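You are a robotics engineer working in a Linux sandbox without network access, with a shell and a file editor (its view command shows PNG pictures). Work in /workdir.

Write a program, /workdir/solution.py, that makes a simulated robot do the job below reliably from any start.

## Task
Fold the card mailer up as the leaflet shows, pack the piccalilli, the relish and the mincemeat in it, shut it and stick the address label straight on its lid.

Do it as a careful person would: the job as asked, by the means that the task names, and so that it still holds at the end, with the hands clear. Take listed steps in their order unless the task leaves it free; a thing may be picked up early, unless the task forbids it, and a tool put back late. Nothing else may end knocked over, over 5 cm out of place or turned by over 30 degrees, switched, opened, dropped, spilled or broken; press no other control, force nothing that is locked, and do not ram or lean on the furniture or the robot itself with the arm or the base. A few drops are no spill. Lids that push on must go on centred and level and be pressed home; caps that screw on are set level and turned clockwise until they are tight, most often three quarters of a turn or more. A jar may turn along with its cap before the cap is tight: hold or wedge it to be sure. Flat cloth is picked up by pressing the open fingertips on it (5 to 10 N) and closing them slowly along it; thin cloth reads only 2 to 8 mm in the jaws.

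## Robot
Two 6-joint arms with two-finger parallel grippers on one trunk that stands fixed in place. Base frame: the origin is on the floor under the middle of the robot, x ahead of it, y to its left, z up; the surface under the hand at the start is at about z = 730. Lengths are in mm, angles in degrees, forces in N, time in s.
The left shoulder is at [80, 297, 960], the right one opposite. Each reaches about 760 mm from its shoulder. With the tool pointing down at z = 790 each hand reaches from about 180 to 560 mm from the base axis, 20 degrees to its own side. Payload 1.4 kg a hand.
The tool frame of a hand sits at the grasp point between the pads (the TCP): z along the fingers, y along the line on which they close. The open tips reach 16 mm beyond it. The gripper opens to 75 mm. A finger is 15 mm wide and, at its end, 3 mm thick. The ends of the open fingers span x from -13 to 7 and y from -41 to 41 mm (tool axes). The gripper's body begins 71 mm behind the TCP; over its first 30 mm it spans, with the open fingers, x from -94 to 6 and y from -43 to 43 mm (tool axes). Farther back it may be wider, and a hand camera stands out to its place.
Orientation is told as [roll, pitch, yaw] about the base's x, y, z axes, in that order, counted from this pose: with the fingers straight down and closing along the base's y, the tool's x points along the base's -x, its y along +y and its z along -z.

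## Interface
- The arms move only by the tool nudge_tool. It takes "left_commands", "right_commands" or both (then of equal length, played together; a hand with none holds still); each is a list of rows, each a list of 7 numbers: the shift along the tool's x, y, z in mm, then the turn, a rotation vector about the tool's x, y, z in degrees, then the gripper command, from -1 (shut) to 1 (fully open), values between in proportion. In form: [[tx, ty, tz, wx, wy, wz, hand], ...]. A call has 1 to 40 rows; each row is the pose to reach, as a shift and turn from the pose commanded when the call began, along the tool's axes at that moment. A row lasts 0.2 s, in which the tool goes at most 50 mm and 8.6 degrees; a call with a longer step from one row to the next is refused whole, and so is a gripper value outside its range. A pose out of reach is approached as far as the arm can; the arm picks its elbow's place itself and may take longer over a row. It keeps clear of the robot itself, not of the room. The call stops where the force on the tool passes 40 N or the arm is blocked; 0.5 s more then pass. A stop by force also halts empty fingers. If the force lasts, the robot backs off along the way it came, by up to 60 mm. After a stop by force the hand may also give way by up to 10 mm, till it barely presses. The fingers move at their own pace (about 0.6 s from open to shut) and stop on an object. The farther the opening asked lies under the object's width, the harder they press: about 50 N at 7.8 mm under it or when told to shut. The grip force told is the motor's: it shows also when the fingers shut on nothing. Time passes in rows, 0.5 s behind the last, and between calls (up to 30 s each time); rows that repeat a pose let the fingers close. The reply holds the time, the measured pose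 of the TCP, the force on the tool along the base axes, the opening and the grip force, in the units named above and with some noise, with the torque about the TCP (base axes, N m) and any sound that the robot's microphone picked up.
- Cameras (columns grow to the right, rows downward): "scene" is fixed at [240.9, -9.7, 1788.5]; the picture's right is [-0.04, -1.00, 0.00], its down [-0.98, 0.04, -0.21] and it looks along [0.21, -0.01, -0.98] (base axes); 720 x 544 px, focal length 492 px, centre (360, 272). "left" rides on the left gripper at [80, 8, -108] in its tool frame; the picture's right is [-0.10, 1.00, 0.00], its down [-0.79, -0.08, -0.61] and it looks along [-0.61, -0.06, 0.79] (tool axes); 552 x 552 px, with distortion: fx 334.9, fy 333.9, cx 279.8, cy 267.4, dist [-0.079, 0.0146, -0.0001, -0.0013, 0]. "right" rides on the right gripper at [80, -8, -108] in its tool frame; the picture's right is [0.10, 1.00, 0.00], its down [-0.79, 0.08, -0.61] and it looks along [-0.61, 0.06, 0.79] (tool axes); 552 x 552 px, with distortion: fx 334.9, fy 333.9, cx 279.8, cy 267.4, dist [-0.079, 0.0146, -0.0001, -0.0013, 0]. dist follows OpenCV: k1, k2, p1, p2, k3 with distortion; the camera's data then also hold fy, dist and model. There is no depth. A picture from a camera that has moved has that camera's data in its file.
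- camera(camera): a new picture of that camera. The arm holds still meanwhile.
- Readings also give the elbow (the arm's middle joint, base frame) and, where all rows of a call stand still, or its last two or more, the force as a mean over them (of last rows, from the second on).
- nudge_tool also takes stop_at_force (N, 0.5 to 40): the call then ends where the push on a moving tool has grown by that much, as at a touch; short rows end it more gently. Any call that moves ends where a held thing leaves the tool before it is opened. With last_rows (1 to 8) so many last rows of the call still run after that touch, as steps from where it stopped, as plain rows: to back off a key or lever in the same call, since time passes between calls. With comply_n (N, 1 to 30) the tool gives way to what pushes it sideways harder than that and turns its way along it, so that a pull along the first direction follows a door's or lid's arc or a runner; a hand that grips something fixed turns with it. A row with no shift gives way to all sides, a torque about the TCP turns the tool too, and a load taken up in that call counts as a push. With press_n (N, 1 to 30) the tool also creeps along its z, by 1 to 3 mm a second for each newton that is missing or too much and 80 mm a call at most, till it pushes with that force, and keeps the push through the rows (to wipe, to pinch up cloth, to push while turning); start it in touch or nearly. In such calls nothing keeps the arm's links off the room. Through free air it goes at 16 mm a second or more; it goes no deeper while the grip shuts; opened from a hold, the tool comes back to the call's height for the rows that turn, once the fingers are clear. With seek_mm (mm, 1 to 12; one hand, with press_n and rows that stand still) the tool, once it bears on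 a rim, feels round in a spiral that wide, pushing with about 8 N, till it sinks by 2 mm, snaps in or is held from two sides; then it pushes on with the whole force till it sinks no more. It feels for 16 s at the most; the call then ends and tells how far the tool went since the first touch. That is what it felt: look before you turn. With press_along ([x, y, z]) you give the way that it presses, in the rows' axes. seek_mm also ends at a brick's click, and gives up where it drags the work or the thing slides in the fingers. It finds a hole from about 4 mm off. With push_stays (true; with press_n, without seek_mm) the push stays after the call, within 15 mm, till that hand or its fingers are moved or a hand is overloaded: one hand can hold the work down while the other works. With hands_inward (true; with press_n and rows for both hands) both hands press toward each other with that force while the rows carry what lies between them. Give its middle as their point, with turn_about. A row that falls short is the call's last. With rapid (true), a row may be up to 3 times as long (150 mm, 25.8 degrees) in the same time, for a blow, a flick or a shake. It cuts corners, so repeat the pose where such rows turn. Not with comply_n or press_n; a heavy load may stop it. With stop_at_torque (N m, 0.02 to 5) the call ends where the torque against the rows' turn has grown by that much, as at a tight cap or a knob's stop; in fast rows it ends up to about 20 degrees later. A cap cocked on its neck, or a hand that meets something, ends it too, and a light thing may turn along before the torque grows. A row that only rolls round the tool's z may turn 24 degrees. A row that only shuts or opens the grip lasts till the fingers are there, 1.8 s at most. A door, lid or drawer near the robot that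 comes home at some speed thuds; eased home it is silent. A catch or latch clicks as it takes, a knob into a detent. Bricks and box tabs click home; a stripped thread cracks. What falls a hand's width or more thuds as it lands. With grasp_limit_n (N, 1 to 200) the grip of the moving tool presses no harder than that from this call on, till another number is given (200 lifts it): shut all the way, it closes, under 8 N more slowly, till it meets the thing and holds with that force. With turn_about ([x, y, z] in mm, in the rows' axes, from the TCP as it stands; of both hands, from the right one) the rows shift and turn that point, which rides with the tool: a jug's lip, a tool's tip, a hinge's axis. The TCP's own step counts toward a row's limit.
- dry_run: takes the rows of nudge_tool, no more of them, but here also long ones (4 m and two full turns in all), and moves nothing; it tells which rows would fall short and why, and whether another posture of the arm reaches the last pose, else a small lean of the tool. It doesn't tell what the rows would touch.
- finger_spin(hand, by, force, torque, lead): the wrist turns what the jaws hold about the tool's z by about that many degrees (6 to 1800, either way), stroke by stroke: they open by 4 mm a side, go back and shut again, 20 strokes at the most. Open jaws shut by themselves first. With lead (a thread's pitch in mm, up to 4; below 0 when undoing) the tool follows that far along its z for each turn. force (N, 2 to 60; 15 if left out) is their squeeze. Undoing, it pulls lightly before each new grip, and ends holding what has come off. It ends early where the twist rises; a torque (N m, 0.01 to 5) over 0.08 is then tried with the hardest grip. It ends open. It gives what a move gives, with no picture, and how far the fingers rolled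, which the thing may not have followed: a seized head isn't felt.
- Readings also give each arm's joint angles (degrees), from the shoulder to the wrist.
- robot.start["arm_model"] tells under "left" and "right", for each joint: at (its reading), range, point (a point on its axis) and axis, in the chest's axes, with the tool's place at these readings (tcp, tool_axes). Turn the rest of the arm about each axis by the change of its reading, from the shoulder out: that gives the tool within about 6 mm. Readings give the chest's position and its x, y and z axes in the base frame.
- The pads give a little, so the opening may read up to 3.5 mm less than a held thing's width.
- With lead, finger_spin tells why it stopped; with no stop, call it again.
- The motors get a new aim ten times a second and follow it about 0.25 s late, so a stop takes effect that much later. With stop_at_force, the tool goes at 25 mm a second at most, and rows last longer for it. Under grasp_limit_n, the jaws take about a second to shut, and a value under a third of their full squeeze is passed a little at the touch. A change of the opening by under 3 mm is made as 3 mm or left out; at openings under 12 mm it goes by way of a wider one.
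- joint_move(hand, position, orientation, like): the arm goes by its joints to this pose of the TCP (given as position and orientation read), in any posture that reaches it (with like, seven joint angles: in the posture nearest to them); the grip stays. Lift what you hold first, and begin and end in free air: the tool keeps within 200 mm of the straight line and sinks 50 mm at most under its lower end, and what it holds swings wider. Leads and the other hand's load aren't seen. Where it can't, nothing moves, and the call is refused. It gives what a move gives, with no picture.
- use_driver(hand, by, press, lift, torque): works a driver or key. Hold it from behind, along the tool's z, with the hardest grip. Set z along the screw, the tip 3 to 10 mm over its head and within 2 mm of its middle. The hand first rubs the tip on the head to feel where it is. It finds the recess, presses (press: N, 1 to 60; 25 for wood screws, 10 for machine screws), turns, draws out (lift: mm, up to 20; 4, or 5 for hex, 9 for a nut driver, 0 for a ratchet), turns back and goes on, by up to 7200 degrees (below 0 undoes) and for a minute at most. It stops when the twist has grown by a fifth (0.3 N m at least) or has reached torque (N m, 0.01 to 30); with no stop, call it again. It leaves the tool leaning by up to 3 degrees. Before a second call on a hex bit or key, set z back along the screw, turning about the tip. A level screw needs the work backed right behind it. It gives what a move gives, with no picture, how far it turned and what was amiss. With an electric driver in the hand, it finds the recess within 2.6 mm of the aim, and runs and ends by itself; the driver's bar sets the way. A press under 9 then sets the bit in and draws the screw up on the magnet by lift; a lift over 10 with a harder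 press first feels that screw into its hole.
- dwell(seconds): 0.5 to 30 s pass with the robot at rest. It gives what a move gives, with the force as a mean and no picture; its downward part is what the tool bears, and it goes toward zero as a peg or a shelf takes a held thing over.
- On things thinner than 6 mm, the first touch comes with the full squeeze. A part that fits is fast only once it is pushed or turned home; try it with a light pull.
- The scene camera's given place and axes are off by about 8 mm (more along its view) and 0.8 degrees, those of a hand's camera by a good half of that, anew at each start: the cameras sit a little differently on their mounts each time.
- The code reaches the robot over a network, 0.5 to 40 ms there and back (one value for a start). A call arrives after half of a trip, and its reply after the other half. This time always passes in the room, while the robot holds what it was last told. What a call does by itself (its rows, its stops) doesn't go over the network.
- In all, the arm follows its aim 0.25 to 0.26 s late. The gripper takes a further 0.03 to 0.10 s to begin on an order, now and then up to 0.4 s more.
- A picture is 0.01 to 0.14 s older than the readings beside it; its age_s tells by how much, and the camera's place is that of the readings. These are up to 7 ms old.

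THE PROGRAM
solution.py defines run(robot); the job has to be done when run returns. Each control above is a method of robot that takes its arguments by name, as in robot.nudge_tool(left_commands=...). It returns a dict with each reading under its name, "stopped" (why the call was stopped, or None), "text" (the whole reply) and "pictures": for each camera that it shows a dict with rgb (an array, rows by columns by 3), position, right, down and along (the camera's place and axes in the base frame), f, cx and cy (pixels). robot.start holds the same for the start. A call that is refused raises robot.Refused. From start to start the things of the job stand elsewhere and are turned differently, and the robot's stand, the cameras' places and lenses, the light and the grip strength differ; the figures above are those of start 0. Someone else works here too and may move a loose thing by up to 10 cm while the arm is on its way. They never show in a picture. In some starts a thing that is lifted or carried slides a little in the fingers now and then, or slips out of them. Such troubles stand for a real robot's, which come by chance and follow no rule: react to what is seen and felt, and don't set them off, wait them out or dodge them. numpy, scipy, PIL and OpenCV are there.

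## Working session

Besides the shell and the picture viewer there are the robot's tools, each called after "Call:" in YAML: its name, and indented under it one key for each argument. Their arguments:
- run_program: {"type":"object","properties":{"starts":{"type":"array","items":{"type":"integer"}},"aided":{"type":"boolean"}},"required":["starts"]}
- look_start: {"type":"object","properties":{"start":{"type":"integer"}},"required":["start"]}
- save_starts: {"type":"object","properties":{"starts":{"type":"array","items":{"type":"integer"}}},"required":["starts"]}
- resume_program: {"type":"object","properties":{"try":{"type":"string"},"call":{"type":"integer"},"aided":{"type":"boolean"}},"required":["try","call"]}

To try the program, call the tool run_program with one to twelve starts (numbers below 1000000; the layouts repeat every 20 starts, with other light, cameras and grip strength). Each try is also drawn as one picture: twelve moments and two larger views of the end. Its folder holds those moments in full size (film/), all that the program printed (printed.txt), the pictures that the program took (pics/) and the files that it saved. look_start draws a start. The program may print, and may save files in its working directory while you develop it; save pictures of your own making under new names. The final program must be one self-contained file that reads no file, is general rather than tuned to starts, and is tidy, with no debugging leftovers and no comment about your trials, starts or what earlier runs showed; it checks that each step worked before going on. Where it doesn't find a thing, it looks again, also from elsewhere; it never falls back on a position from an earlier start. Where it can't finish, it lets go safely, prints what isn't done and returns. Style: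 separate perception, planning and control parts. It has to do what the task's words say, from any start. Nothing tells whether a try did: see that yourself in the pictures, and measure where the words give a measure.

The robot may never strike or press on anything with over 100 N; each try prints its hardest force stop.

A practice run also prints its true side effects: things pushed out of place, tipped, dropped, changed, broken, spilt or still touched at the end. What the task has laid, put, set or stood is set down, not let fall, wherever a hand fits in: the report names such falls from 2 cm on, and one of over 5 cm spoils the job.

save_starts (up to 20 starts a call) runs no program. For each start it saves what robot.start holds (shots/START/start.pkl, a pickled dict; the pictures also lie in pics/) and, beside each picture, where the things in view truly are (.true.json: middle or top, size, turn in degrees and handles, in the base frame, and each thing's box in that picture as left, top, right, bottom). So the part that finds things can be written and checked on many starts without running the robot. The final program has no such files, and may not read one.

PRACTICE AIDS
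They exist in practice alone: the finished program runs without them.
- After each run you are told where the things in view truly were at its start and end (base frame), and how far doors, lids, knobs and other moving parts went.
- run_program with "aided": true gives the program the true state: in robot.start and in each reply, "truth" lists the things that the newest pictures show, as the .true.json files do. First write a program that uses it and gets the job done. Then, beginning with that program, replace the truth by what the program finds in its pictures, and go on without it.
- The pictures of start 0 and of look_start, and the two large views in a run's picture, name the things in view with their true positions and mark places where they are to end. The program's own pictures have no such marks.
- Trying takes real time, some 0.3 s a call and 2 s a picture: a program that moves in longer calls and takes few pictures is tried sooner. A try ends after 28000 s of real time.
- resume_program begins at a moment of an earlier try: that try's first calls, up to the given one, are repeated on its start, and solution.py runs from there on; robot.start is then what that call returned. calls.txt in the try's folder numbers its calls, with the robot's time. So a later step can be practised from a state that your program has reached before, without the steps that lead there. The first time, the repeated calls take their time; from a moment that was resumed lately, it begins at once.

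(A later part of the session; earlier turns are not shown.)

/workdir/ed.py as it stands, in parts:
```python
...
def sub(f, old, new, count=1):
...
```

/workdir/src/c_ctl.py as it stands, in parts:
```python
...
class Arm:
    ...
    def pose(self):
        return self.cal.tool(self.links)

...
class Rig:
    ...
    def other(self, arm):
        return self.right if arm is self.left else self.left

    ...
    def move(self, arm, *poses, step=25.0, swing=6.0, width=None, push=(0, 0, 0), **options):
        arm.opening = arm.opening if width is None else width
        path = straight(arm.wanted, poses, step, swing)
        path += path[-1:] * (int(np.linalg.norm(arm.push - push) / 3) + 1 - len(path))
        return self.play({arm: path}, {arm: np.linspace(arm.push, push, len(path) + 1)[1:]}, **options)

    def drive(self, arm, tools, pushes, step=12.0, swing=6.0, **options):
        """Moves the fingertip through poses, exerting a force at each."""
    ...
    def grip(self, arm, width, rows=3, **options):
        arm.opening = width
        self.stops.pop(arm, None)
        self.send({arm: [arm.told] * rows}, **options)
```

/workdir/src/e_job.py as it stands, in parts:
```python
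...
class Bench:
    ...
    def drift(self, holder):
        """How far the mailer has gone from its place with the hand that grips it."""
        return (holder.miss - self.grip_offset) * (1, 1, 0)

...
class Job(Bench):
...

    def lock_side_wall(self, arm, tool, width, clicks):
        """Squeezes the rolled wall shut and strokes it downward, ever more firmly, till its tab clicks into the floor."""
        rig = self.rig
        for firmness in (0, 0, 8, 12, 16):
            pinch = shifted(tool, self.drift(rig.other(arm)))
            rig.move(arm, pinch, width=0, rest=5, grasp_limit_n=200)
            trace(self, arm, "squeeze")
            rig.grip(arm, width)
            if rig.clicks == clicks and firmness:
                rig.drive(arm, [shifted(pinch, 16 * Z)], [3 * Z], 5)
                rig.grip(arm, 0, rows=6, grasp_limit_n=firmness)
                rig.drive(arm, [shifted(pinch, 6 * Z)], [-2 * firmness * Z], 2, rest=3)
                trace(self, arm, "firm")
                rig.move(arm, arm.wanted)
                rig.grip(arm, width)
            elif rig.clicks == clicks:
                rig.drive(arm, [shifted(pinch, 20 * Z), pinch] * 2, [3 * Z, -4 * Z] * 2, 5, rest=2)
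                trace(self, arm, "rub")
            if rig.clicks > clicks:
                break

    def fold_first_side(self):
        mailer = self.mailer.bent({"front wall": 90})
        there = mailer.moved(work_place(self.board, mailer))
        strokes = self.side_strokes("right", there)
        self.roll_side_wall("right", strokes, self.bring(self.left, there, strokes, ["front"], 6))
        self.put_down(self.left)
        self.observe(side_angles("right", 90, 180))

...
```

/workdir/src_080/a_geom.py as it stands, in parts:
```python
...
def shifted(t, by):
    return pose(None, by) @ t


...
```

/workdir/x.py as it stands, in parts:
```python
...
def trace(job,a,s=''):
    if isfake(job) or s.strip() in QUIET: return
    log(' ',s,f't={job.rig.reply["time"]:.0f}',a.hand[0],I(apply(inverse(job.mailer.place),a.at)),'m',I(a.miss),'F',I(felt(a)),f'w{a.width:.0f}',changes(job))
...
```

```bash
cd /workdir && sed -n 299,408p src/d_plan.py; cat src/c_ctl.py
```

```text
        for tried in range(260):
            totals, before = dijkstra(lengths ** (1 + tried / 150), indices=1, return_predecessors=True)
            if not np.isfinite(totals[0]):
                break
            path, i = [], 0
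            while i != 1:
                j = before[i]
                if not (checked[i, j] or all(clear(sampled(nodes[i], nodes[j], step), wanted).all() for step in (14, 2))):
                    lengths[i, j] = lengths[j, i] = 0
                    break
                checked[i, j] = True
                path, i = path + list(sampled(nodes[i], nodes[j], 5)), j
            else:
                return path
    raise Trouble(f"the {arm.hand} hand finds no free way to {np.round(goal[:3, 3])}")


def bearing(arm, point):
    return math.degrees(math.atan2(point[1] - arm.kin.base[1], point[0] - arm.kin.base[0]))


def park_pose(arm):
    return pose(tool_axes(arm.side * 45, 10, arm.side * 45), (270, arm.side * 510, 950))


def viewpoint(aim, distance, toward, slope):
    """The tool pose from which the hand's camera looks along a heading, and so steeply down, at a point."""
    axes = tool_axes(toward, 71 - slope, toward)
    return pose(axes, aim - axes @ (distance * unit((-0.33, 0, 0.94)) + vec(80, 0, -108)))


def watch_pose(arm, mailer):
    x, z = (60, 10) if mailer.angles["back wall"] < 25 else (0, 25) if mailer.angles["lid"] > 80 else (30, 55)
    y = 0 if is_locked(mailer, arm.hand) else 35 * arm.side
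    return viewpoint(mailer.point("base", x, y, z), 360, -68 * arm.side, 46)


def view_from_above(arm, aim, distance, room, headings):
    """A handy pose from which to look at a point, from farther off if need be."""
    ways = [(farther, toward, slope) for farther in (0, 70, 150) for toward in headings for slope in (35, 45, 55, 65)]
    tools = np.array([viewpoint(aim, distance + farther, toward, slope) for farther, toward, slope in ways])
    cost = strain(arm, tools, 75.0, room, care=20) + np.array(ways) @ (0.1, 0, -0.2) + 5 * tools[:, 0, 0]
    return tools[cost.argmin()] if np.isfinite(cost.min()) else arm.wanted


def work_place(board, mailer):
    """Where the blank should lie for the next fold: as near to what suits the arms as the board allows."""
    x, half = board.frame[0, 3], board.half[0]
    front = 130 if mailer.angles["front wall"] < 60 else 58
    back = 222 if mailer.angles["back wall"] < 25 else 164
    x = np.clip(355, x - half + front, x + half - back)
    return flat_pose(x, -5 - 1.6 * max(x - 390, 0), 0, CARD_Z)


def packing_place(board, y=0.0):
    return flat_pose(max(370, board.frame[0, 3] - board.half[0] + 58), y, 0, CARD_Z)


SHUTTING_PLACE = flat_pose(385, 45, 0, CARD_Z)


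def astray(place, wanted):
    x, y, *_, yaw = untwist(inverse(wanted) @ place)
    return not (-8 < x < 14 and abs(y) < 20 and abs(yaw) < 5)


def in_the_way(points, places):
    """Whether jars at these points hinder the folding of a blank that lies at one of these places."""
    x, y, _ = np.moveaxis([apply(inverse(place), points) for place in places], -1, 0)
    return np.any((x < 280) & (np.abs(y) < np.where(x < 120, 243, 185)), 0)


def beyond_edge(board, points):
    return (np.abs(apply(inverse(board.frame), points)) - board.half)[..., :2].max(-1)


def over_edge(board, points):
    """Whether jars at these points may stand askew over the board's edge."""
    return np.abs(beyond_edge(board, points) - 4) < 26


def free_spot(arm, jar, board, places, things):
    """A place near a jar, on the board or just beside one of its ends, that is handy for the arm and out of the way."""
    (a, b, top) = board.half
    spots = apply(board.frame, lift(np.mgrid[45 - a:a - 35:10, -b - 55:b + 60:10].reshape(2, -1).T, top))
    spots[beyond_edge(board, spots) > 0, 2] = TABLE_Z
    spots = spots[np.abs(beyond_edge(board, spots) - 4) > 38]
    spots = spots[~in_the_way(spots, [shifted(place, side * 15 * Y) for place in places for side in (-1, 1)])]
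    gaps = np.linalg.norm(spots[:, None, :2] - things[::3, :2], axis=2).min(1)
    x, y, _ = apply(inverse(places[-1]), spots).T
    reach = np.linalg.norm(spots[:, :2] - arm.kin.base[:2], axis=1)
    cost = (np.linalg.norm(spots - jar[:3, 3], axis=1) + np.maximum(75 - gaps, 0) ** 2 + 150 * ((x < 135) & (np.abs(y) < 320))
            + 5 * np.maximum(np.abs(reach - 370) - 90, 0) + 250 * (spots[:, 2] < BOARD_Z - 4))
    return pose(None, spots[cost.argmin()])


def survey_poses(arm, blank):
    """Varied poses from which the hand's camera sees the blank."""
    rng = np.random.default_rng(0)
    poses = []
    for _ in range(4000):
        aim = apply(blank, np.r_[rng.uniform(-10, 70), rng.uniform(-50, 50), 0])
        way = bearing(arm, aim)
        axes = tool_axes(way + rng.uniform(-105, 105), rng.uniform(0, 50), way + rng.uniform(-110, 110))
        sight = axes @ unit((-0.38, 0, 0.92))
        tool = pose(axes, aim - sight * rng.uniform(190, 300) - axes @ vec(80, 0, -108))
        if (sight[2] < -0.65 and arm.kin.slack(arm.cal.solve(tool)) > 5 and platform_gap(tool) > 25
                and apply(tool, hand_points(75))[:, 2].min() > BOARD_Z + 65):
            poses.append(tool)
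    angles = np.array([arm.cal.solve(t) for t in poses]) / (15, 20, 25, 30, 25, 50)


# ======================================================================
# Control
# ======================================================================

class Trouble(Exception):
    """A step that could not be done."""


class Arm:
    """One arm: turns wanted true poses into commands that allow for its errors and its joints' friction."""

    FRICTION = vec(0.38, 0.87, 0.9, 0.76, 0.7, 0.55)
    STIFFNESS = np.radians([80, 80, 80, 10, 10, 10])

    def __init__(self, hand, start):
        self.hand = hand
        self.side = 1 if hand == "left" else -1
        chest = pose(np.array(start["chest axes"]).T, start["chest position"])
        self.kin = Kinematics(start["arm_model"][hand], chest)
        self.note(start)
        self.cal = Calibration(self.kin, inverse(self.read) @ View(start["pictures"][hand]).given)
        self.casts = [colour_cast(start["pictures"][hand]["rgb"])]
        self.opening = 75.0
        self.tip = vec(0, 0, 16)
        self.bias = vec(0, -0.05, -0.22, -0.05, 0, 0)
        self.unsure = False
        self.restart()

    def note(self, reply):
        h = self.hand
        axes = Rotation.from_euler("xyz", reply[h + "_orientation"], degrees=True).as_matrix() @ TOOL_DOWN
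        self.read = pose(axes, reply[h + "_position"])
        self.q = self.kin.solve(self.read)
        self.width = reply[h + "_width"]
        self.force = np.array(reply[h + "_ft_force"])

    def restart(self):
        """Goes on from where the arm stands."""
        self.told, self.way, self.trim = self.read, np.zeros(6), np.zeros(6)
        self.wanted, self.push = self.pose, np.zeros(3)

    @property
    def lag(self):
        return self.kin.solve(self.told) - self.q - self.bias

    @property
    def lead(self):
        return np.tanh(self.lag / 0.3)

    @property
    def links(self):
        effort = self.STIFFNESS * (self.lag - np.clip(self.lag, -self.FRICTION, self.FRICTION))
        return self.cal.link_angles(self.q, self.lead) - self.cal.GIVE * effort

    @property
    def pose(self):
        return self.cal.tool(self.links)

    @property
    def at(self):
        return apply(self.pose, self.tip)

    def effort(self, links, push):
        """The joints' torques with which the fingertip exerts this force."""
        tool, points, axes = self.kin.chain(links)
        tip = tool[..., :3, :3] @ self.tip + tool[..., :3, 3]
        return np.sum(axes * np.cross(tip[..., None, :] - points, push), -1) / 1000

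    def straining(self, tools, push):
        """These poses, and those toward which the arm strains while it exerts a force there."""
        links = self.cal.solve(tools)
        return np.array([tools, self.cal.tool(links + self.effort(links, push) / self.STIFFNESS)])

    def command(self, tool, push):
        links = self.cal.solve(tool)
        if self.kin.slack(self.cal.motor_angles(links, 0)) < 0:
            raise Trouble(f"the {self.hand} hand cannot reach {np.round(tool[:3, 3])}")
        self.way = np.clip(self.way + (links - self.cal.solve(self.wanted)) / 0.1, -1, 1)
        self.wanted, self.push = tool, push
        effort = self.effort(links, push)
        lag = self.FRICTION * self.way + effort / self.STIFFNESS
        motors = self.cal.motor_angles(links, np.tanh(lag / 0.3)) + self.cal.GIVE * effort
        told = self.kin.forward(motors + lag + self.bias + self.trim)
        leeway = max(np.linalg.norm(push) - 6, 0) / 2
        return shifted(told, np.clip(15 - platform_gap(told, self.opening), 0, leeway) * X)

    def insist(self):
        """Adds to the coming commands what the joints lack under a load."""
        limit = vec(3, 3, 3, 10, 10, 5)
        self.trim = np.clip(self.trim + self.cal.solve(self.wanted) - self.links, -limit, limit)

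    @property
    def miss(self):
        """How far the fingertip is from where it should be."""
        return self.at - apply(self.wanted, self.tip)

    def correct(self):
        """Alters the next command so that each joint makes up what it lacks."""
        lack = self.cal.solve(self.wanted) - self.links
        along = (lack * self.way > 0) & (np.abs(self.way) > 0.9)
        fix = np.abs(lack) > vec(0.06, 0.06, 0.08, 0.12, 0.15, 0.3)
        self.trim = np.clip(np.where(fix, np.where(along, self.trim + lack, 0), self.trim), -0.8, 0.8)
        self.way = np.where(fix, np.sign(lack), self.way)


def straight(start, poses, step=30.0, swing=6.0):
    out = []
    for goal in poses:
        gap = untwist(inverse(start) @ goal)
        count = int(max(np.linalg.norm(gap[:3]) / step, np.linalg.norm(gap[3:]) / swing)) + 1
        out += [blend(start, goal, (i + 1) / count) for i in range(count)]
        start = goal
    return out


def by_joints(arm, start, goal):
    a, b = arm.cal.solve(start), arm.cal.solve(goal)
    count = int(np.abs(b - a).max() / 4) + 1
    return straight(start, [arm.cal.tool(a + (b - a) * (i + 1) / count) for i in range(count)], 35.0, 7.0)


class Rig:
    """Both arms and the cameras."""

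    def __init__(self, robot):
        self.robot = robot
        self.arms = {hand: Arm(hand, robot.start) for hand in HANDS}
        self.left, self.right = self.arms["left"], self.arms["right"]
        self.reply, self.clicks, self.stops = robot.start, 0, {}

    def other(self, arm):
        return self.right if arm is self.left else self.left

    def note(self, reply):
        self.reply = reply
        self.clicks += "click" in reply["text"]
        for arm in self.arms.values():
            arm.note(reply)
        return reply

    def look(self, arm):
        picture = self.robot.camera(camera=arm.hand)["pictures"][arm.hand]
        arm.casts.append(colour_cast(picture["rgb"]))
        view = View(picture, np.mean(arm.casts[:30], 0))
        view.pose = arm.pose @ arm.cal.mount
        return view

    def look_at_scene(self):
        return View(self.robot.camera(camera="scene")["pictures"]["scene"])

    def last_stop(self, arm):
        """Where the hand was when a call last ended early since it gripped, else where it is."""
        return self.stops.get(arm, arm.pose)[:3, 3]

    def send(self, commands, **options):
        """Runs lists of commanded poses, one for each arm, row by row together; tells the row that failed, if any."""
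        count = max(len(c) for c in commands.values())
        for first in range(0, count, 40):
            rows = {}
            for arm, poses in commands.items():
                part = [poses[min(i, len(poses) - 1)] for i in range(first, min(first + 40, count))]
                rows[arm.hand + "_commands"] = [[*map(float, untwist(inverse(arm.told) @ t)), float(arm.opening / 37.5 - 1)]
                                                for t in part]
                arm.told = part[-1]
            reply = self.note(self.robot.nudge_tool(**rows, **options))
            if reply["stopped"] or "out of reach" in reply["text"]:
                for arm in self.arms.values() if reply["stopped"] else commands:
                    arm.restart()
                    arm.unsure, self.stops[arm] = True, arm.pose
                row = re.search(r"row (\d+)", reply["text"])
                return first + (int(row[1]) - 1 if row else 0)
        return None

    def anchor(self, arm):
        """After a call that ended early, gives the arm a command that is known again."""
        here = arm.read
        angles = Rotation.from_matrix(here[:3, :3] @ TOOL_DOWN).as_euler("xyz", degrees=True)
        try:
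            self.note(self.robot.joint_move(hand=arm.hand, position=here[:3, 3].tolist(), orientation=angles.tolist()))
        except self.robot.Refused:
            return
        arm.told, arm.unsure = here, False

    def play(self, paths, pushes=None, rest=2, tries=3, **options):
        """Moves arms along lists of true poses, together; pushes lists the force to exert at each."""
        for arm in paths:
            if arm.unsure:
                self.anchor(arm)
        before = {arm: (arm.wanted, arm.way, arm.push) for arm in self.arms.values()}
        pushes = {**{arm: np.zeros((len(path), 3)) for arm, path in paths.items()}, **(pushes or {})}
        try:
            commands = {arm: [arm.command(*aim) for aim in zip(path, pushes[arm])] for arm, path in paths.items()}
        except Trouble:
            for arm, state in before.items():
                arm.wanted, arm.way, arm.push = state
            raise
        count = max(len(c) for c in commands.values())
        even, sources = {arm: [] for arm in commands}, []
        last = {arm: arm.told for arm in commands}
        for i in range(count + rest):
            goals = {arm: c[min(i, len(c) - 1)] for arm, c in commands.items()}
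            split = max(len(straight(last[arm], [goals[arm]], 48.0, 8.4)) for arm in goals)
            for arm in goals:
                even[arm] += [blend(last[arm], goals[arm], (k + 1) / split) for k in range(split)]
            sources += [i] * split
            last = goals
        failed = self.send(even, **options)
        if failed is None or not self.reply["stopped"]:
            return failed is None
        for arm in set(before) - set(paths) if tries > 1 else ():
            self.play({arm: [before[arm][0]]}, {arm: [before[arm][2]]}, tries=1)
        left = [{arm: rows[min(sources[failed], len(rows) - 1):] for arm, rows in d.items()} for d in (paths, pushes)]
        return tries > 1 and self.play(*left, rest, tries - 1, **options)

    def move(self, arm, *poses, step=25.0, swing=6.0, width=None, push=(0, 0, 0), **options):
        arm.opening = arm.opening if width is None else width
        path = straight(arm.wanted, poses, step, swing)
        path += path[-1:] * (int(np.linalg.norm(arm.push - push) / 3) + 1 - len(path))
        return self.play({arm: path}, {arm: np.linspace(arm.push, push, len(path) + 1)[1:]}, **options)

    def drive(self, arm, tools, pushes, step=12.0, swing=6.0, **options):
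        """Moves the fingertip through poses, exerting a force at each."""
        path, forces = [], []
        for before, tool, old, push in zip([arm.wanted] + list(tools), tools, [arm.push] + list(pushes), pushes):
            gap = untwist(inverse(before) @ tool)
            far = np.linalg.norm(apply(tool, arm.tip) - apply(before, arm.tip))
            count = int(max(far / step, np.linalg.norm(gap[3:]) / swing, np.linalg.norm(push - old) / 3)) + 1
            ends = [t @ pose(None, arm.tip) for t in (before, tool)]
            path += [blend(*ends, (i + 1) / count) @ pose(None, -arm.tip) for i in range(count)]
            forces += list(np.linspace(old, push, count + 1)[1:])
        return self.play({arm: path}, {arm: forces}, **{"rest": 1, **options})

    def travel(self, arm, goal):
        return self.play({arm: by_joints(arm, arm.wanted, goal)})

    def settle(self, arm, within=0.8):
        """Brings a free hand closer to the pose wanted."""
        for _ in range(3):
            if np.linalg.norm(arm.pose[:3, 3] - arm.wanted[:3, 3]) < within:
                break
            arm.correct()
            self.play({arm: [arm.wanted]})
        arm.trim = arm.trim * 0.5

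    def creep(self, arm, tools):
        """Goes through poses that lie in a line, making up at each what the hand lacked at the one before."""
        for tool in tools:
            self.move(arm, tool, step=10, rest=1)
            if abs(arm.miss[2]) > 9:
                return False
            arm.insist()
        return True

    def grip(self, arm, width, rows=3, **options):
        arm.opening = width
        self.stops.pop(arm, None)
        self.send({arm: [arm.told] * rows}, **options)
```

```bash
cd /workdir && cat x.py dev_solution.py all.sh lg.sh st.sh; cat dev.py; cat solution.py
```

```text
# helpers for experiments only
import sys; sys.path.insert(0,'/workdir')
import lib
from lib import *
import pickle, json, builtins, os, time, glob, traceback
QUIET=set(); HALT=set(); REAL=set()
def truth(r):
    return {t['name'].replace('card mailer ','').replace('card mailer','M'):t for t in r.get('truth',[])}
KEYS=['time','_position','_orientation','_ft_force','_moment','_width','_grip_force','_joint','_elbow','chest','joints allow','mean force','stops so far']
def extra(r): return ' | '.join(l for l in r['text'].split('\n') if not any(k in l.split(':')[0] for k in KEYS))
def log(*a):
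    if os.getcwd()=='/workdir': return builtins.print(*a,flush=True)
    with open('log.txt','a') as f: builtins.print(*a,file=f)
def I(v): return ','.join(str(int(round(x))) for x in v)
class Tap:
    """counts calls so that a saved state can be resumed"""
    def __init__(s,robot,n=0): s._r=robot; s.n=n; s.start=robot.start; s.Refused=robot.Refused; s.seen=truth(robot.start); s.fresh={}
    def __getattr__(s,k):
        f=getattr(s._r,k)
        def g(**kw):
            r=f(**kw); s.n+=1; s.seen.update(truth(r)); s.fresh={**s.fresh,**truth(r)} if k=='camera' else truth(r)
            if r.get('stopped') or (k=='nudge_tool' and extra(r)): log('   call',s.n,k,extra(r)[:230])
            return r
        return g
class Fake:
    def __init__(s,n): s.n=n; s.t=0; s.fresh={}
    def camera(s,camera): return {}
    def dwell(s,seconds): s.t+=seconds; s.n+=1
def fake_send(self,commands,**o):
    rows=max(len(c) for c in commands.values()); self.robot.t+=rows*.2+.5; self.robot.n+=1
    for a,c in commands.items():
        g=min(platform_gap(t,a.opening) for t in c)
        if g<3: log('   PLATFORM gap',a.hand,round(g))
        b=self.other(a); g=arms_margin(a,np.array(c),a.opening,Stance(b,b.told[None],b.opening)).min()
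        if g<-10: log('   ARMS',a.hand,round(g),self.robot.n)
        a.told=c[-1]; a.q=a.cal.motor_angles(a.cal.solve(a.wanted),a.lead); a.width=40 if o.get('grasp_limit_n')==30 or (a.opening==0 and a.width==40) else a.opening
    self.reply={**self.reply,'time':round(self.robot.t,1),'truth':[],'stopped':None}
def go_fake(): Rig.send=fake_send; Rig.note=lambda s,r: r; Rig.look=lambda s,a: None; lib.find_board=lambda v,p: Block(p,(-130.5,264),(-430,430),(-12,-3)); lib.find_label=lambda v,z: SHUTTING_PLACE
def isfake(job): return isinstance(job.rig.robot,Fake)
def save(job,name):
    if isfake(job): return
    r=job.rig.robot; job.rig.robot=None; job.seen=r.seen; rep=job.rig.reply; job.rig.reply={k:v for k,v in rep.items() if k!='pictures'}
    for a in job.rig.arms.values():
        if a.cal.ends: a.cal.ends[0].rgb=a.cal.ends[0].image=None
    pickle.dump((job,r.n),open(f'at{r.n}.pkl','wb')); job.rig.robot=r; job.rig.reply=rep
def restore(robot,run,call,start='*'):
    job,n=pickle.load(open(glob.glob(f'/workdir/runs/{run:03d}_*start{start}')[0]+f'/at{call}.pkl','rb'))
    job.tries=Counter(); job.count=Counter()
    for a in job.rig.arms.values(): a.casts=getattr(a,'casts',[np.ones(3)])
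    if robot is None: job.rig.robot=Fake(n); job.rig.robot.seen=job.seen; go_fake()
    else: job.rig.robot=Tap(robot,n); job.rig.note(robot.start); job.rig.robot.seen={**job.seen,**job.rig.robot.seen}
    return job
def layout(s):
    seen={}
    for f in glob.glob(f'/workdir/shots/{s}/pics/*.true.json'):
        d=json.load(open(f)); seen.update(truth({'truth':d if isinstance(d,list) else d.get('things',d)}))
    return seen
def fake_job(s):
    r=Fake(0); r.start=pickle.load(open(f'/workdir/shots/{s}/start.pkl','rb')); r.seen=layout(s); go_fake()
    job=Job(r); job.mailer=Mailer(true_place(r.seen)); job.D=np.eye(4); job.park(job.left,job.right); job.explore()
    return job
ab=lambda n:{'lid':'lid','left inner wall':'lin','right inner wall':'rin'}.get(n) or ''.join(w[0] for w in n.split())
def state(T):
    m=T.get('M')
    return (f"M{I(m['centre'])} y{m['yaw']:.0f} t{m['tilt']:.0f} " if m else '')+' '.join(f"{ab(n)}={t:.0f}" for n,t in sorted(true_angles(T).items()) if abs(t)>1.4)
def at(R,p,pt=(0,0,16)): return pose(R,np.asarray(p,float)-R@np.asarray(pt,float))
def felt(a):
    tool,points,axes=a.kin.chain(a.links)
    J=np.cross(axes,apply(tool,a.tip)-points)/1000
    lag=a.lag; eff=a.STIFFNESS*(lag-a.FRICTION*a.way); s=a.STIFFNESS*a.FRICTION
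    return np.linalg.lstsq(J/s[:,None],eff/s,rcond=None)[0]
_last={}
def changes(job):
    out=[]
    for t in state(job.rig.robot.fresh).split():
        k=t.split('=')[0] if '=' in t else t[0]
        if _last.get(k)!=t: out.append(t)
        _last[k]=t
    return ' '.join(out)
def trace(job,a,s=''):
    if isfake(job) or s.strip() in QUIET: return
    log(' ',s,f't={job.rig.reply["time"]:.0f}',a.hand[0],I(apply(inverse(job.mailer.place),a.at)),'m',I(a.miss),'F',I(felt(a)),f'w{a.width:.0f}',changes(job))
def describe(t):
    z=t[:3,2]; lean=float(lean_of(t[:3,:3])); tw=math.degrees(math.atan2(z[1],z[0]))
    R=turn(np.cross(heading(tw),Z),lean).T@t[:3,:3]@TOOL_DOWN if lean>.1 else t[:3,:3]@TOOL_DOWN
    return f"{yaw_of(R):.0f}/{lean:.0f}/{tw if lean>.1 else 0:.0f}"
def trace_plan(arm,cost,*paths):
    log('   plan',arm.hand[0],f'{cost:.0f}',*([] if 'plan' in QUIET else ['|'+describe(p[0])+(' '+describe(p[-1]) if len(p)>1 else '') for p in paths]))
class Halt(Exception): pass
T0=time.time()
def trace_step(job,name):
    save(job,name); log('STEP',name,f'#{job.rig.robot.n} t={job.rig.reply["time"]:.0f} real={time.time()-T0:.0f} cpu={time.process_time():.0f}')
    job.count=getattr(job,'count',Counter()); job.count[name]+=1
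    if name in HALT or (name,job.count[name]) in HALT or ('*',job.count[name]) in HALT: raise Halt
lib.trace_fit=lambda a: a>.75 or log(' NOTE agreement',round(a,2))
lib.trace,lib.trace_plan,lib.trace_step=trace,trace_plan,trace_step
lib.print=lambda *a: (log('PRINT',*a),os.getcwd()=='/workdir' or builtins.print(*a))
# ---------------------------------------------------------------- truth stand-ins
def true_place(T):
    m=T['M']; ax=[math.degrees(math.atan2(*(np.array(T[n]['axis'][1::-1])*s)))-90 for n,s in(('front wall',1),('back wall',-1)) if n in T and 'axis' in T[n]]
    return flat_pose(*m['centre'][:2],np.mean(ax) if ax else m['yaw']+90,CARD_Z)
def true_angles(T):
    A={n:t['now'] for n,t in T.items() if n in PANELS and 'now' in t}
    R=true_place(T)[:3,:3] if 'M' in T else np.eye(3)
    for s,k in SIDES.items():
        for e,g in (('front',-1),('back',1)):
            if f'{s} {e} ear' in A: a=k*np.array(T[f'{s} {e} ear']['axis'])@R; A.setdefault(e+' wall',math.degrees(math.atan2(g*a[2],a[0])))
    for s,k in SIDES.items():
        if s+' lid wing' in A and 'back wall' in A: a=k*np.array(T[s+' lid wing']['axis'])@R; A.setdefault('lid',(math.degrees(math.atan2(a[2],a[0]))+60)%360-60-A['back wall'])
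    return A
def true_jar(job,n):
    t=job.rig.robot.seen[n]; return pose(None,apply(job.D,vec(*t['centre'])-19*Z))
def true_label(job):
    t=job.rig.robot.seen['address label']; return job.D@flat_pose(*t['centre'][:2],t['yaw']+90,t['centre'][2])
def keep(job,kind,views,**more):
    if isfake(job): return
    r=job.rig.robot; vs=[{**{k:v for k,v in w.__dict__.items() if k in('f','centre','dist','given','pose','hand','width')},'png':cv2.imencode('.png',w.rgb,[cv2.IMWRITE_PNG_COMPRESSION,1])[1]} for w in views]
    pickle.dump(dict(views=vs,mailer=job.mailer,fresh=r.fresh,seen=dict(r.seen),D=getattr(job,'D',None),jars=dict(job.jars),label=job.label,board=job.board,hands={h:(a.pose,a.width) for h,a in job.rig.arms.items()},**more),open(f'{kind}{r.n:04d}.pkl','wb'))
def _label(job,views):
    job.label=true_label(job); job.feeder=Block(job.label,(-8,113),(-60,58),(-75,0)); return True
def _jar(job,views,name,**k):
    if name not in job.jars and name not in job.mailer.contents: job.jars[name]=true_jar(job,name)
    if name in job.jars and well_packed(name,inverse(job.mailer.place)@job.jars[name]): job.mailer=job.mailer.filled({**job.mailer.contents,name:JAR_SLOTS[name]}); del job.jars[name]
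    return 0
def _mailer(job,views,before):
    if isfake(job):
        if is_locked(job.mailer,'right'): job.mailer=job.mailer.bent({'front wall':90,'back wall':90})
        return True
    T=job.rig.robot.fresh
    job.mailer=job.mailer.moved(job.D@true_place(T) if 'M' in T else job.mailer.place).bent(true_angles(T))
def _wrap(kind,standin,after=None):
    real=getattr(Job,'see_'+kind,None)
    def f(job,views,*a,**k):
        if isfake(job): return standin(job,views,*a,**k)
        if k.get('worst')!=5: keep(job,kind,views,args=a[:1])
        job.out=out=real(job,views,*a,**k)
        if after: after(job,*a[:1],**k)
        return out
    setattr(Job,'see_'+kind,f)
def _after_mailer(job,*a):
    T=job.rig.robot.fresh; m=job.mailer; err=''
    if True:
        A=true_angles(T); bad={n:t for n,t in A.items() if abs(t-m.angles[n])>12 and 'top' not in n and 'inner' not in n}
        err=' '.join(f"{ab(n)}~{m.angles[n]:.0f}" for n in PANELS if (abs(A[n]-m.angles[n])>4 if n in A else abs(m.angles[n]-a[0].angles[n])>4))
        if 'M' in T:
            e=untwist(inverse(job.D@true_place(T))@m.place)[[0,1,5]]; err='| err '+I(e)+' '+err
            if (np.abs(e).max()>5 or bad) and 'fix' in REAL: err+=' VISIONFAIL'; _mailer(job,None,None)
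        else: err=I([*m.place[:2,3],yaw_of(m.place)])+' '+err
    log(' SEE',f'#{job.rig.robot.n}',state(T),err)
def _after_jar(job,n,worst=np.inf,**k):
    t=job.rig.robot.seen.get(n); j=job.jars.get(n); c=job.mailer.contents.get(n)
    p=j[:3,3] if j is not None else job.mailer.point('base',*c,0) if c is not None else 0*Z
    e=p-true_jar(job,n)[:3,3] if t else 0*Z
    if worst!=5 or (np.abs(e).max()>10 and _last.get(n)!=I(e)): _last[n]=I(e); log(' JAR',f'#{job.rig.robot.n}',n[:4],'in '+I(c) if c is not None else I(p),'LYING'*int(j is not None and j[2,2]<.9),f'fit {job.out:.0f}','err',I(e),'tilt '+str(t['tilt']) if t and t['tilt']>2 else '')
def _after_label(job,*a):
    t=job.rig.robot.seen.get('address label')
    if t and job.label is not None: log(' LABEL',job.out,'err',I(untwist(inverse(true_label(job))@job.label)[[0,1,2,5]]),t['tilt'])
_wrap('label',_label,_after_label); _wrap('jar',_jar,_after_jar); _wrap('mailer',_mailer,_after_mailer); _wrap('held_label',lambda *a:None)
lib.trace_note=lambda *a: log(' NOTE',*a)
def start(robot):
    job=Job(Tap(robot)); job.survey(); T=job.rig.robot.seen
    if T: job.D=job.mailer.place@inverse(true_place(T)); log('frame',I(apply(job.D,job.mailer.place[:3,3])-job.mailer.place[:3,3]),f'{yaw_of(job.D):.1f}')
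    log('sightings',[len(a.cal.sightings) for a in job.rig.arms.values()],[a.cal.ends is not None for a in job.rig.arms.values()])
    job.explore(); return job
def finish(job):
    try: job.work(); job.withdraw()
    except Halt: log('HALT')
    except Exception: log('CRASH',traceback.format_exc()[-700:])
    T=job.rig.robot.seen; save(job,'end')
    log('END',f'#{job.rig.robot.n} t={job.rig.reply["time"]:.0f} real={time.time()-T0:.0f}',[n for n,_ in job.steps()][:1],*([] if isfake(job) or not T else [state(T),[(I(T[n]['centre']),T[n]['yaw'],T[n]['tilt']) for n in JARS+('address label',)]]))
def why(job,a,t,turns=None,n=6):
    turns=ANY_WAY if turns is None else turns
    c=t.liking(turns) if t.liking else np.zeros(len(turns)); ok=np.isfinite(c); tools=touching(turns,t)[ok]
    q=a.cal.solve(tools); sl=a.kin.slack(q); room=Room([t.mailer],job.things()); cloud=room.cloud; f,r=margins(a,tools,t.width,room)
    print(t.point,'liked',ok.sum(),'reach',(sl>4).sum(),'room',((sl>4)&(r>-8)).sum())
    for i in np.argsort(-np.minimum(2*(sl-4),r+8))[:n]:
        T=tools[i:i+1]; b=a.kin.forearm(T)
        print('  ',describe(tools[i]),'slack',round(sl[i]),q[i].round(0),'fing',round(f[i]),'rest',round(r[i]),'plat',round(platform_gap(tools[i],t.width)),'platball',round((PLATFORM.distance(b)-Kinematics.RADII).min()),'body',hand_gaps(T,t.width,cloud)[1].round(0),'ball',ball_gaps(b,cloud).round(0))
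import sys; sys.path.insert(0,'/workdir')
from x import *
def run(robot):
    HALT.add(('*',5)); finish(start(robot))
export OMP_NUM_THREADS=1 OPENBLAS_NUM_THREADS=1; cd /workdir
echo ${@:-0 1 2 3 4 5 6 7 8 9 10 11 12 13 14 15 16 17 18 19} | xargs -n 1 -P 2 python lay.py 2>&1 | sed 's/\[PLATFORM gap right 2\] //g' | cut -c1-420
# usage: lg.sh run start [from-pattern] [to-pattern]
f=/workdir/runs/$(printf %03d $1)_start$2/log.txt
if [ -z "$3" ]; then grep -E "^STEP|^ SEE|PRINT|CRASH|HALT|^END|^ JAR|^ LABEL|NOTE|call " $f | sed -E 's/ real=.*//; s/^ SEE (#[0-9]+) .*\| err/ \1 e/; s/STEP //; s/ the / /g; s/nudge_tool //; s/; commanded pose.*//' | awk '/^ #/{printf "%s",$0;next}{printf "\n%s",$0}END{print ""}' | cut -c1-150
else sed -n "/$3/,/${4:-^END}/p" $f | grep -v "^   s " | cut -c1-140; fi
# usage: st.sh run start from [to]
sh /workdir/lg.sh $1 $2 "$3" "$4" | sed -E 's/ real=.*//; s/; the commanded.*//; s/nudge_tool//; s/ t=[0-9]+//; s/ M[-0-9,]+//' | cut -c1-110
import json,pickle,numpy as np,cv2
from PIL import Image
from scipy.spatial.transform import Rotation as Rot
np.set_printoptions(suppress=True,precision=2,linewidth=200)
def load(p):
    d=json.load(open(p+'.json')); d={k:(np.array(v) if isinstance(v,list) else v) for k,v in d.items()}
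    d['rgb']=np.array(Image.open(p+'.png').convert('RGB')); return d
def KD(d): return np.array([[d['f'],0,d['cx']],[0,d.get('fy',d['f']),d['cy']],[0,0,1.]]),np.array(d.get('dist',np.zeros(5)),float)
def sheet(paths,out,cols=3,size=None):
    ims=[Image.open(p).convert('RGB') if isinstance(p,str) else Image.fromarray(p) for p in paths]
    if size: ims=[i.resize((size,int(size*i.height/i.width)),Image.LANCZOS) for i in ims]
    w=max(i.width for i in ims);h=max(i.height for i in ims)
    W=Image.new('RGB',(w*min(cols,len(ims)),h*((len(ims)+cols-1)//cols)))
    for j,i in enumerate(ims): W.paste(i,((j%cols)*w,(j//cols)*h))
    W.save(out)
import sys; sys.path.insert(0,'/workdir')
from x import *
def run(robot):
    HALT.update({('fold the right wall',2),'lean the lid back'}); finish(restore(robot,80,313,24))
```

```bash
cd /workdir && sed -n 296,334p src/e_job.py; cat lay.py; (time sh all.sh) 2>&1 | tail -30
```

```text
        self.rig.drive(arm, [tool], [-force * Z], step=8, swing=2)
        self.mailer = self.mailer.moved(place)
        trace(self, arm, "carry")

    def grips(self, arm, there, walls, force):
        """Ways of holding the mailer by a wall at a new place, priced for taking it where it is."""
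        holds = by_walls(there, arm.hand, walls, force)
        here = self.mailer.place @ inverse(there.place) @ holds.tools
        return holds._replace(prices=holds.prices + strain(arm, here, holds.width, Room([there.moved(self.mailer.place)], self.things())))

    def bring(self, holder, there, strokes, walls, force):
        """Takes the mailer by a wall to where these strokes are to be made; returns the poses for them."""
        hold, paths = self.plan_hold(strokes, self.grips(holder, there, walls, force))
        self.take_wall(holder, self.mailer.place @ inverse(there.place) @ hold)
        self.carry(holder, there.place)
        return paths

    def put_down(self, arm):
        """Lets go of a wall, once the hand no longer strains against it."""
        drift = self.drift(arm)
        self.rig.move(arm, shifted(arm.wanted, drift))
        self.mailer = self.mailer.moved(shifted(self.mailer.place, drift))
        self.release(arm, 28, 55)

    def draw_blank(self):
        """Draws the blank by its front wall to where it suits the arms."""
        there = self.mailer.bent({"front wall": 90}).moved(work_place(self.board, self.mailer))
        arm = self.nearer_arm(self.mailer.place[:3, 3])
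        for hold, cost in holding_poses(arm, self.grips(arm, there, ["front"], 0), Room([there], self.things()), 1):
            trace_plan(arm, cost, [hold])
            self.take_wall(arm, self.mailer.place @ inverse(there.place) @ hold)
            self.carry(arm, there.place)
            self.put_down(arm)
        self.observe()


class Job(Bench):
    """The steps of the job. Each ends with a look at what it has done."""

import x
from x import *
out=[]
lib.trace_plan=lambda arm,cost,*p: out.append(f'{cost:.0f}')
lib.trace_step=lambda job,name: out.append(''.join(w[0] for w in name.split() if w!='the')+':')
x.log=lib.print=lambda *a: out.append('['+' '.join(map(str,a)).strip()[-70:]+']')
for s in map(int,sys.argv[1:]):
    out.clear(); t0=time.time(); job=fake_job(s)
    try: job.work()
    except Exception: out.append(traceback.format_exc()[-600:])
    print('L',s,' '.join(out).replace(': ',':'),f'sim {job.rig.robot.t:.0f} calls {job.rig.robot.n} cpu {time.time()-t0:.0f}',flush=True)
  File "/workdir/src/e_job.py", line 828, in work
    action()
    ~~~~~~^^
  File "/workdir/src/e_job.py", line 613, in move_aside
    place = place @ pose(None, -self.take_jar(arm, name, pick))
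                                ~~~~~~~~~~~~~^^^^^^^^^^^^^^^^^
  File "/workdir/src/e_job.py", line 579, in take_jar
    sight = unit(planned[:3, 3] - view.pose[:3, 3])
                                  ^^^^^^^^^
AttributeError:'NoneType' object has no attribute 'pose'
 sim 26 calls 7 cpu 1
L 13 rfe:rl:38 ffw:17 db:0 fbw:51 fre:36 fle:36 frw:27 [PLATFORM gap right 1] [PLATFORM gap right -8] [PLATFORM gap right -5] llb:13 flw:19 pp:5 Traceback (most recent call last):
  File "/workdir/lay.py", line 9, in <module>
    try:job.work()
         ~~~~~~~~^^
  File "/workdir/src/e_job.py", line 828, in work
    action()
    ~~~~~~^^
  File "/workdir/src/e_job.py", line 631, in pack
    place = place @ pose(None, -self.take_jar(arm, name, pick))
                                ~~~~~~~~~~~~~^^^^^^^^^^^^^^^^^
  File "/workdir/src/e_job.py", line 579, in take_jar
    sight = unit(planned[:3, 3] - view.pose[:3, 3])
                                  ^^^^^^^^^
AttributeError:'NoneType' object has no attribute 'pose'
 sim 613 calls 251 cpu 22

real	1m29.966s
user	2m50.937s
sys	0m1.627s
```

```bash
cd /workdir && cat > /tmp/p.py <<'EOF'
from ed import sub
sub('e',('    def lock_side_wall','    def fold_first_side'),'''    def lock_side_wall(self, arm, tool, width, clicks):
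        """Squeezes the rolled wall shut and strokes it downward, till its tab clicks into the floor."""
        rig = self.rig
        for _ in range(3):
            pinch = shifted(tool, self.drift(rig.other(arm)))
            rig.move(arm, pinch, width=0, rest=5, grasp_limit_n=200)
            trace(self, arm, "squeeze")
            rig.grip(arm, width)
            if rig.clicks == clicks:
                rig.drive(arm, [shifted(pinch, 20 * Z), pinch] * 2, [3 * Z, -4 * Z] * 2, 5, rest=2)
                trace(self, arm, "rub")
            if rig.clicks > clicks:
                break

''')
sub('x.py','Rig.look=lambda s,a: None','Rig.look=lambda s,a: type("V",(),{"pose":a.pose@a.cal.mount})')
EOF
PYTHONPATH=. python /tmp/p.py; cat ed.py; grep -n "def fold_first_side" src/e_job.py; (time sh all.sh) 2>&1 | tail -30
```

```text
import re
def sub(f, old, new, count=1):
    p='/workdir/'+(f if f.endswith('.py') else {'a':'src/a_geom.py','b':'src/b_see.py','b2':'src/b_see2.py','b3':'src/b_see3.py','c':'src/c_ctl.py','d':'src/d_plan.py','e':'src/e_job.py'}[f]); s=open(p).read()
    if isinstance(old,tuple):
        i=s.index(old[0]); j=s.index(old[1],i+1) if old[1] else len(s); assert s.count(old[0])==1,old[0]
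        s=s[:i]+new+s[j:]
    else:
        assert s.count(old)==count,(s.count(old),old); s=s.replace(old,new)
    open(p,'w').write(s)
514:    def fold_first_side(self):
L 0 rfe:rl:34 ffw:16 db:0 fbw:51 fre:38 fle:34 frw:27 llb:13 flw:22 pp:3 pr:2 pm:42 4 pm:2 flw:6 frw:9 ftf:8 sl:25 slo:[NOTE label [-3.  3.  0.  0.  0.  0.]] sim 967 calls 399 cpu 30
L 1 mpa:1 mra:1 pb:0 rfe:rl:36 ffw:21 db:0 fbw:51 fre:36 fle:40 frw:27 llb:13 flw:24 pp:3 pr:2 pm:2 flw:6 frw:9 ftf:8 sl:25 slo:[NOTE label [-3.  3.  0.  0.  0.  0.]] sim 1043 calls 417 cpu 31
L 3 mpa:0 rfe:rl:34 ffw:16 fbw:48 fre:37 fle:34 frw:27 llb:13 flw:22 pp:3 pr:2 pm:10 2 pm:2 flw:6 frw:9 ftf:8 sl:25 slo:[NOTE label [-3.  3.  0.  0.  0.  0.]] sim 957 calls 399 cpu 28
L 2 mra:0 rfe:rl:34 ffw:16 db:0 fbw:51 fre:37 fle:34 frw:27 llb:13 flw:22 pp:3 pr:2 pm:4 1 pm:2 flw:6 frw:9 ftf:8 sl:25 slo:[NOTE label [-3.  3.  0.  0.  0.  0.]] sim 990 calls 411 cpu 28
L 5 pb:0 rfe:rl:35 ffw:17 db:0 fbw:51 fre:36 fle:37 frw:30 llb:13 flw:19 pp:5 pr:2 pm:2 flw:6 frw:9 ftf:8 sl:25 slo:[NOTE label [-3.  3.  0.  0.  0.  0.]] sim 962 calls 392 cpu 26
L 4 mpa:0 mra:0 pb:0 rfe:rl:28 ffw:20 db:0 fbw:51 fre:35 fle:36 frw:27 llb:13 flw:22 pp:3 pr:2 pm:2 flw:6 frw:9 ftf:8 sl:25 slo:[NOTE label [-3.  3.  0.  0.  0.  0.]] sim 1023 calls 416 cpu 27
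L 6 rfe:rl:36 ffw:16 db:0 fbw:51 fre:35 fle:36 frw:27 llb:13 flw:20 pp:3 pr:2 pm:20 flw:6 frw:9 ftf:8 sl:25 slo:[NOTE label [-3.  3.  0.  0.  0.  0.]] sim 929 calls 386 cpu 27
L 7 rfe:rl:33 ffw:16 db:0 fbw:51 fre:36 fle:34 frw:27 llb:13 flw:19 pp:3 pr:2 pm:2 flw:6 frw:9 ftf:8 sl:25 slo:[NOTE label [-3.  3.  0.  0.  0.  0.]] sim 950 calls 387 cpu 29
L 8 rfe:rl:36 ffw:17 db:0 fbw:51 fre:36 fle:34 frw:27 llb:13 flw:19 pp:4 pr:2 pm:3 0 pm:2 flw:6 frw:9 ftf:8 sl:25 slo:[NOTE label [-3.  3.  0.  0.  0.  0.]] sim 970 calls 400 cpu 27
L 9 mra:0 rfe:rl:29 ffw:17 db:0 fbw:51 fre:35 fle:36 frw:27 llb:13 flw:19 pp:4 pr:2 pm:2 flw:6 frw:9 ftf:8 sl:25 slo:[NOTE label [-3.  3.  0.  0.  0.  0.]] sim 977 calls 399 cpu 28
L 10 mpa:0 mra:24 rfe:rl:37 ffw:18 db:0 fbw:51 fre:35 fle:36 frw:27 llb:13 flw:20 pp:3 pr:26 pm:21 flw:6 frw:9 ftf:8 sl:25 slo:[NOTE label [-3.  3.  0.  0.  0.  0.]] sim 979 calls 408 cpu 27
L 11 rfe:rl:37 ffw:16 db:0 fbw:51 fre:35 fle:34 frw:27 llb:13 flw:26 pp:3 pr:2 pm:21 flw:6 frw:9 ftf:8 sl:25 slo:[NOTE label [-3.  3.  0.  0.  0.  0.]] sim 923 calls 385 cpu 26
L 13 rfe:rl:38 ffw:17 db:0 fbw:51 fre:36 fle:36 frw:27 llb:13 flw:19 pp:5 pr:2 pm:2 flw:6 frw:9 ftf:8 sl:25 slo:[NOTE label [-3.  3.  0.  0.  0.  0.]] sim 954 calls 388 cpu 25
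L 12 mpa:0 mra:0 rfe:[ot raise the front edge:the right hand cannot reach [392. -65. 785.].] rfe:rl:40 ffw:16 db:0 fbw:54 fre:33 fle:37 frw:27 llb:12 flw:26 pp:3 pr:2 pm:192 15 pm:2 flw:6 frw:9 ftf:8 sl:25 slo:[NOTE label [-3.  3.  0.  0.  0.  0.]] sim 1045 calls 434 cpu 27
L 15 mpa:0 rfe:rl:36 ffw:16 db:0 fbw:51 fre:38 fle:34 frw:27 llb:13 flw:21 pp:3 pr:2 pm:2 flw:6 frw:9 ftf:8 sl:25 slo:[NOTE label [-3.  3.  0.  0.  0.  0.]] sim 967 calls 399 cpu 26
L 14 mpa:0 rfe:rl:35 ffw:20 db:0 fbw:51 fre:36 fle:36 frw:27 llb:13 flw:19 pp:3 pr:2 0 pr:2 pm:6 1 pm:2 flw:6 frw:9 ftf:8 sl:25 slo:[NOTE label [-3.  3.  0.  0.  0.  0.]] sim 1014 calls 423 cpu 27
L 16 mra:1 pb:0 rfe:rl:35 ffw:22 db:0 fbw:51 fre:36 fle:34 frw:32 [PLATFORM gap right 0] llb:13 flw:19 pp:8 pr:2 pm:2 flw:6 frw:9 ftf:8 sl:25 slo:[NOTE label [-3.  3.  0.  0.  0.  0.]] sim 991 calls 403 cpu 25
L 17 mra:0 rfe:rl:36 ffw:16 db:0 fbw:51 fre:37 fle:34 frw:27 llb:13 flw:19 pp:3 pr:2 pm:42 4 pm:2 flw:6 frw:9 ftf:8 sl:25 slo:[NOTE label [-3.  3.  0.  0.  0.  0.]] sim 986 calls 411 cpu 25
L 18 mpa:0 mra:0 rfe:rl:39 ffw:19 db:0 fbw:51 fre:35 fle:37 frw:27 llb:13 flw:26 pp:3 pr:2 pm:2 flw:6 frw:9 ftf:8 sl:25 slo:[NOTE label [-3.  3.  0.  0.  0.  0.]] sim 999 calls 409 cpu 25
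L 19 mpa:0 mra:24 mma:4 rfe:rl:34 ffw:19 db:0 fbw:51 fre:36 fle:36 frw:27 llb:13 flw:19 pp:3 pr:26 pm:2 flw:6 frw:9 ftf:8 sl:25 slo:[NOTE label [-3.  3.  0.  0.  0.  0.]] sim 1019 calls 421 cpu 25

real	4m37.825s
user	9m9.454s
sys	0m1.807s
```

```bash
cd /workdir && cp dev_solution.py solution.py && rm -rf src_088 && cp -r src src_088
```

```text
(no output)
```

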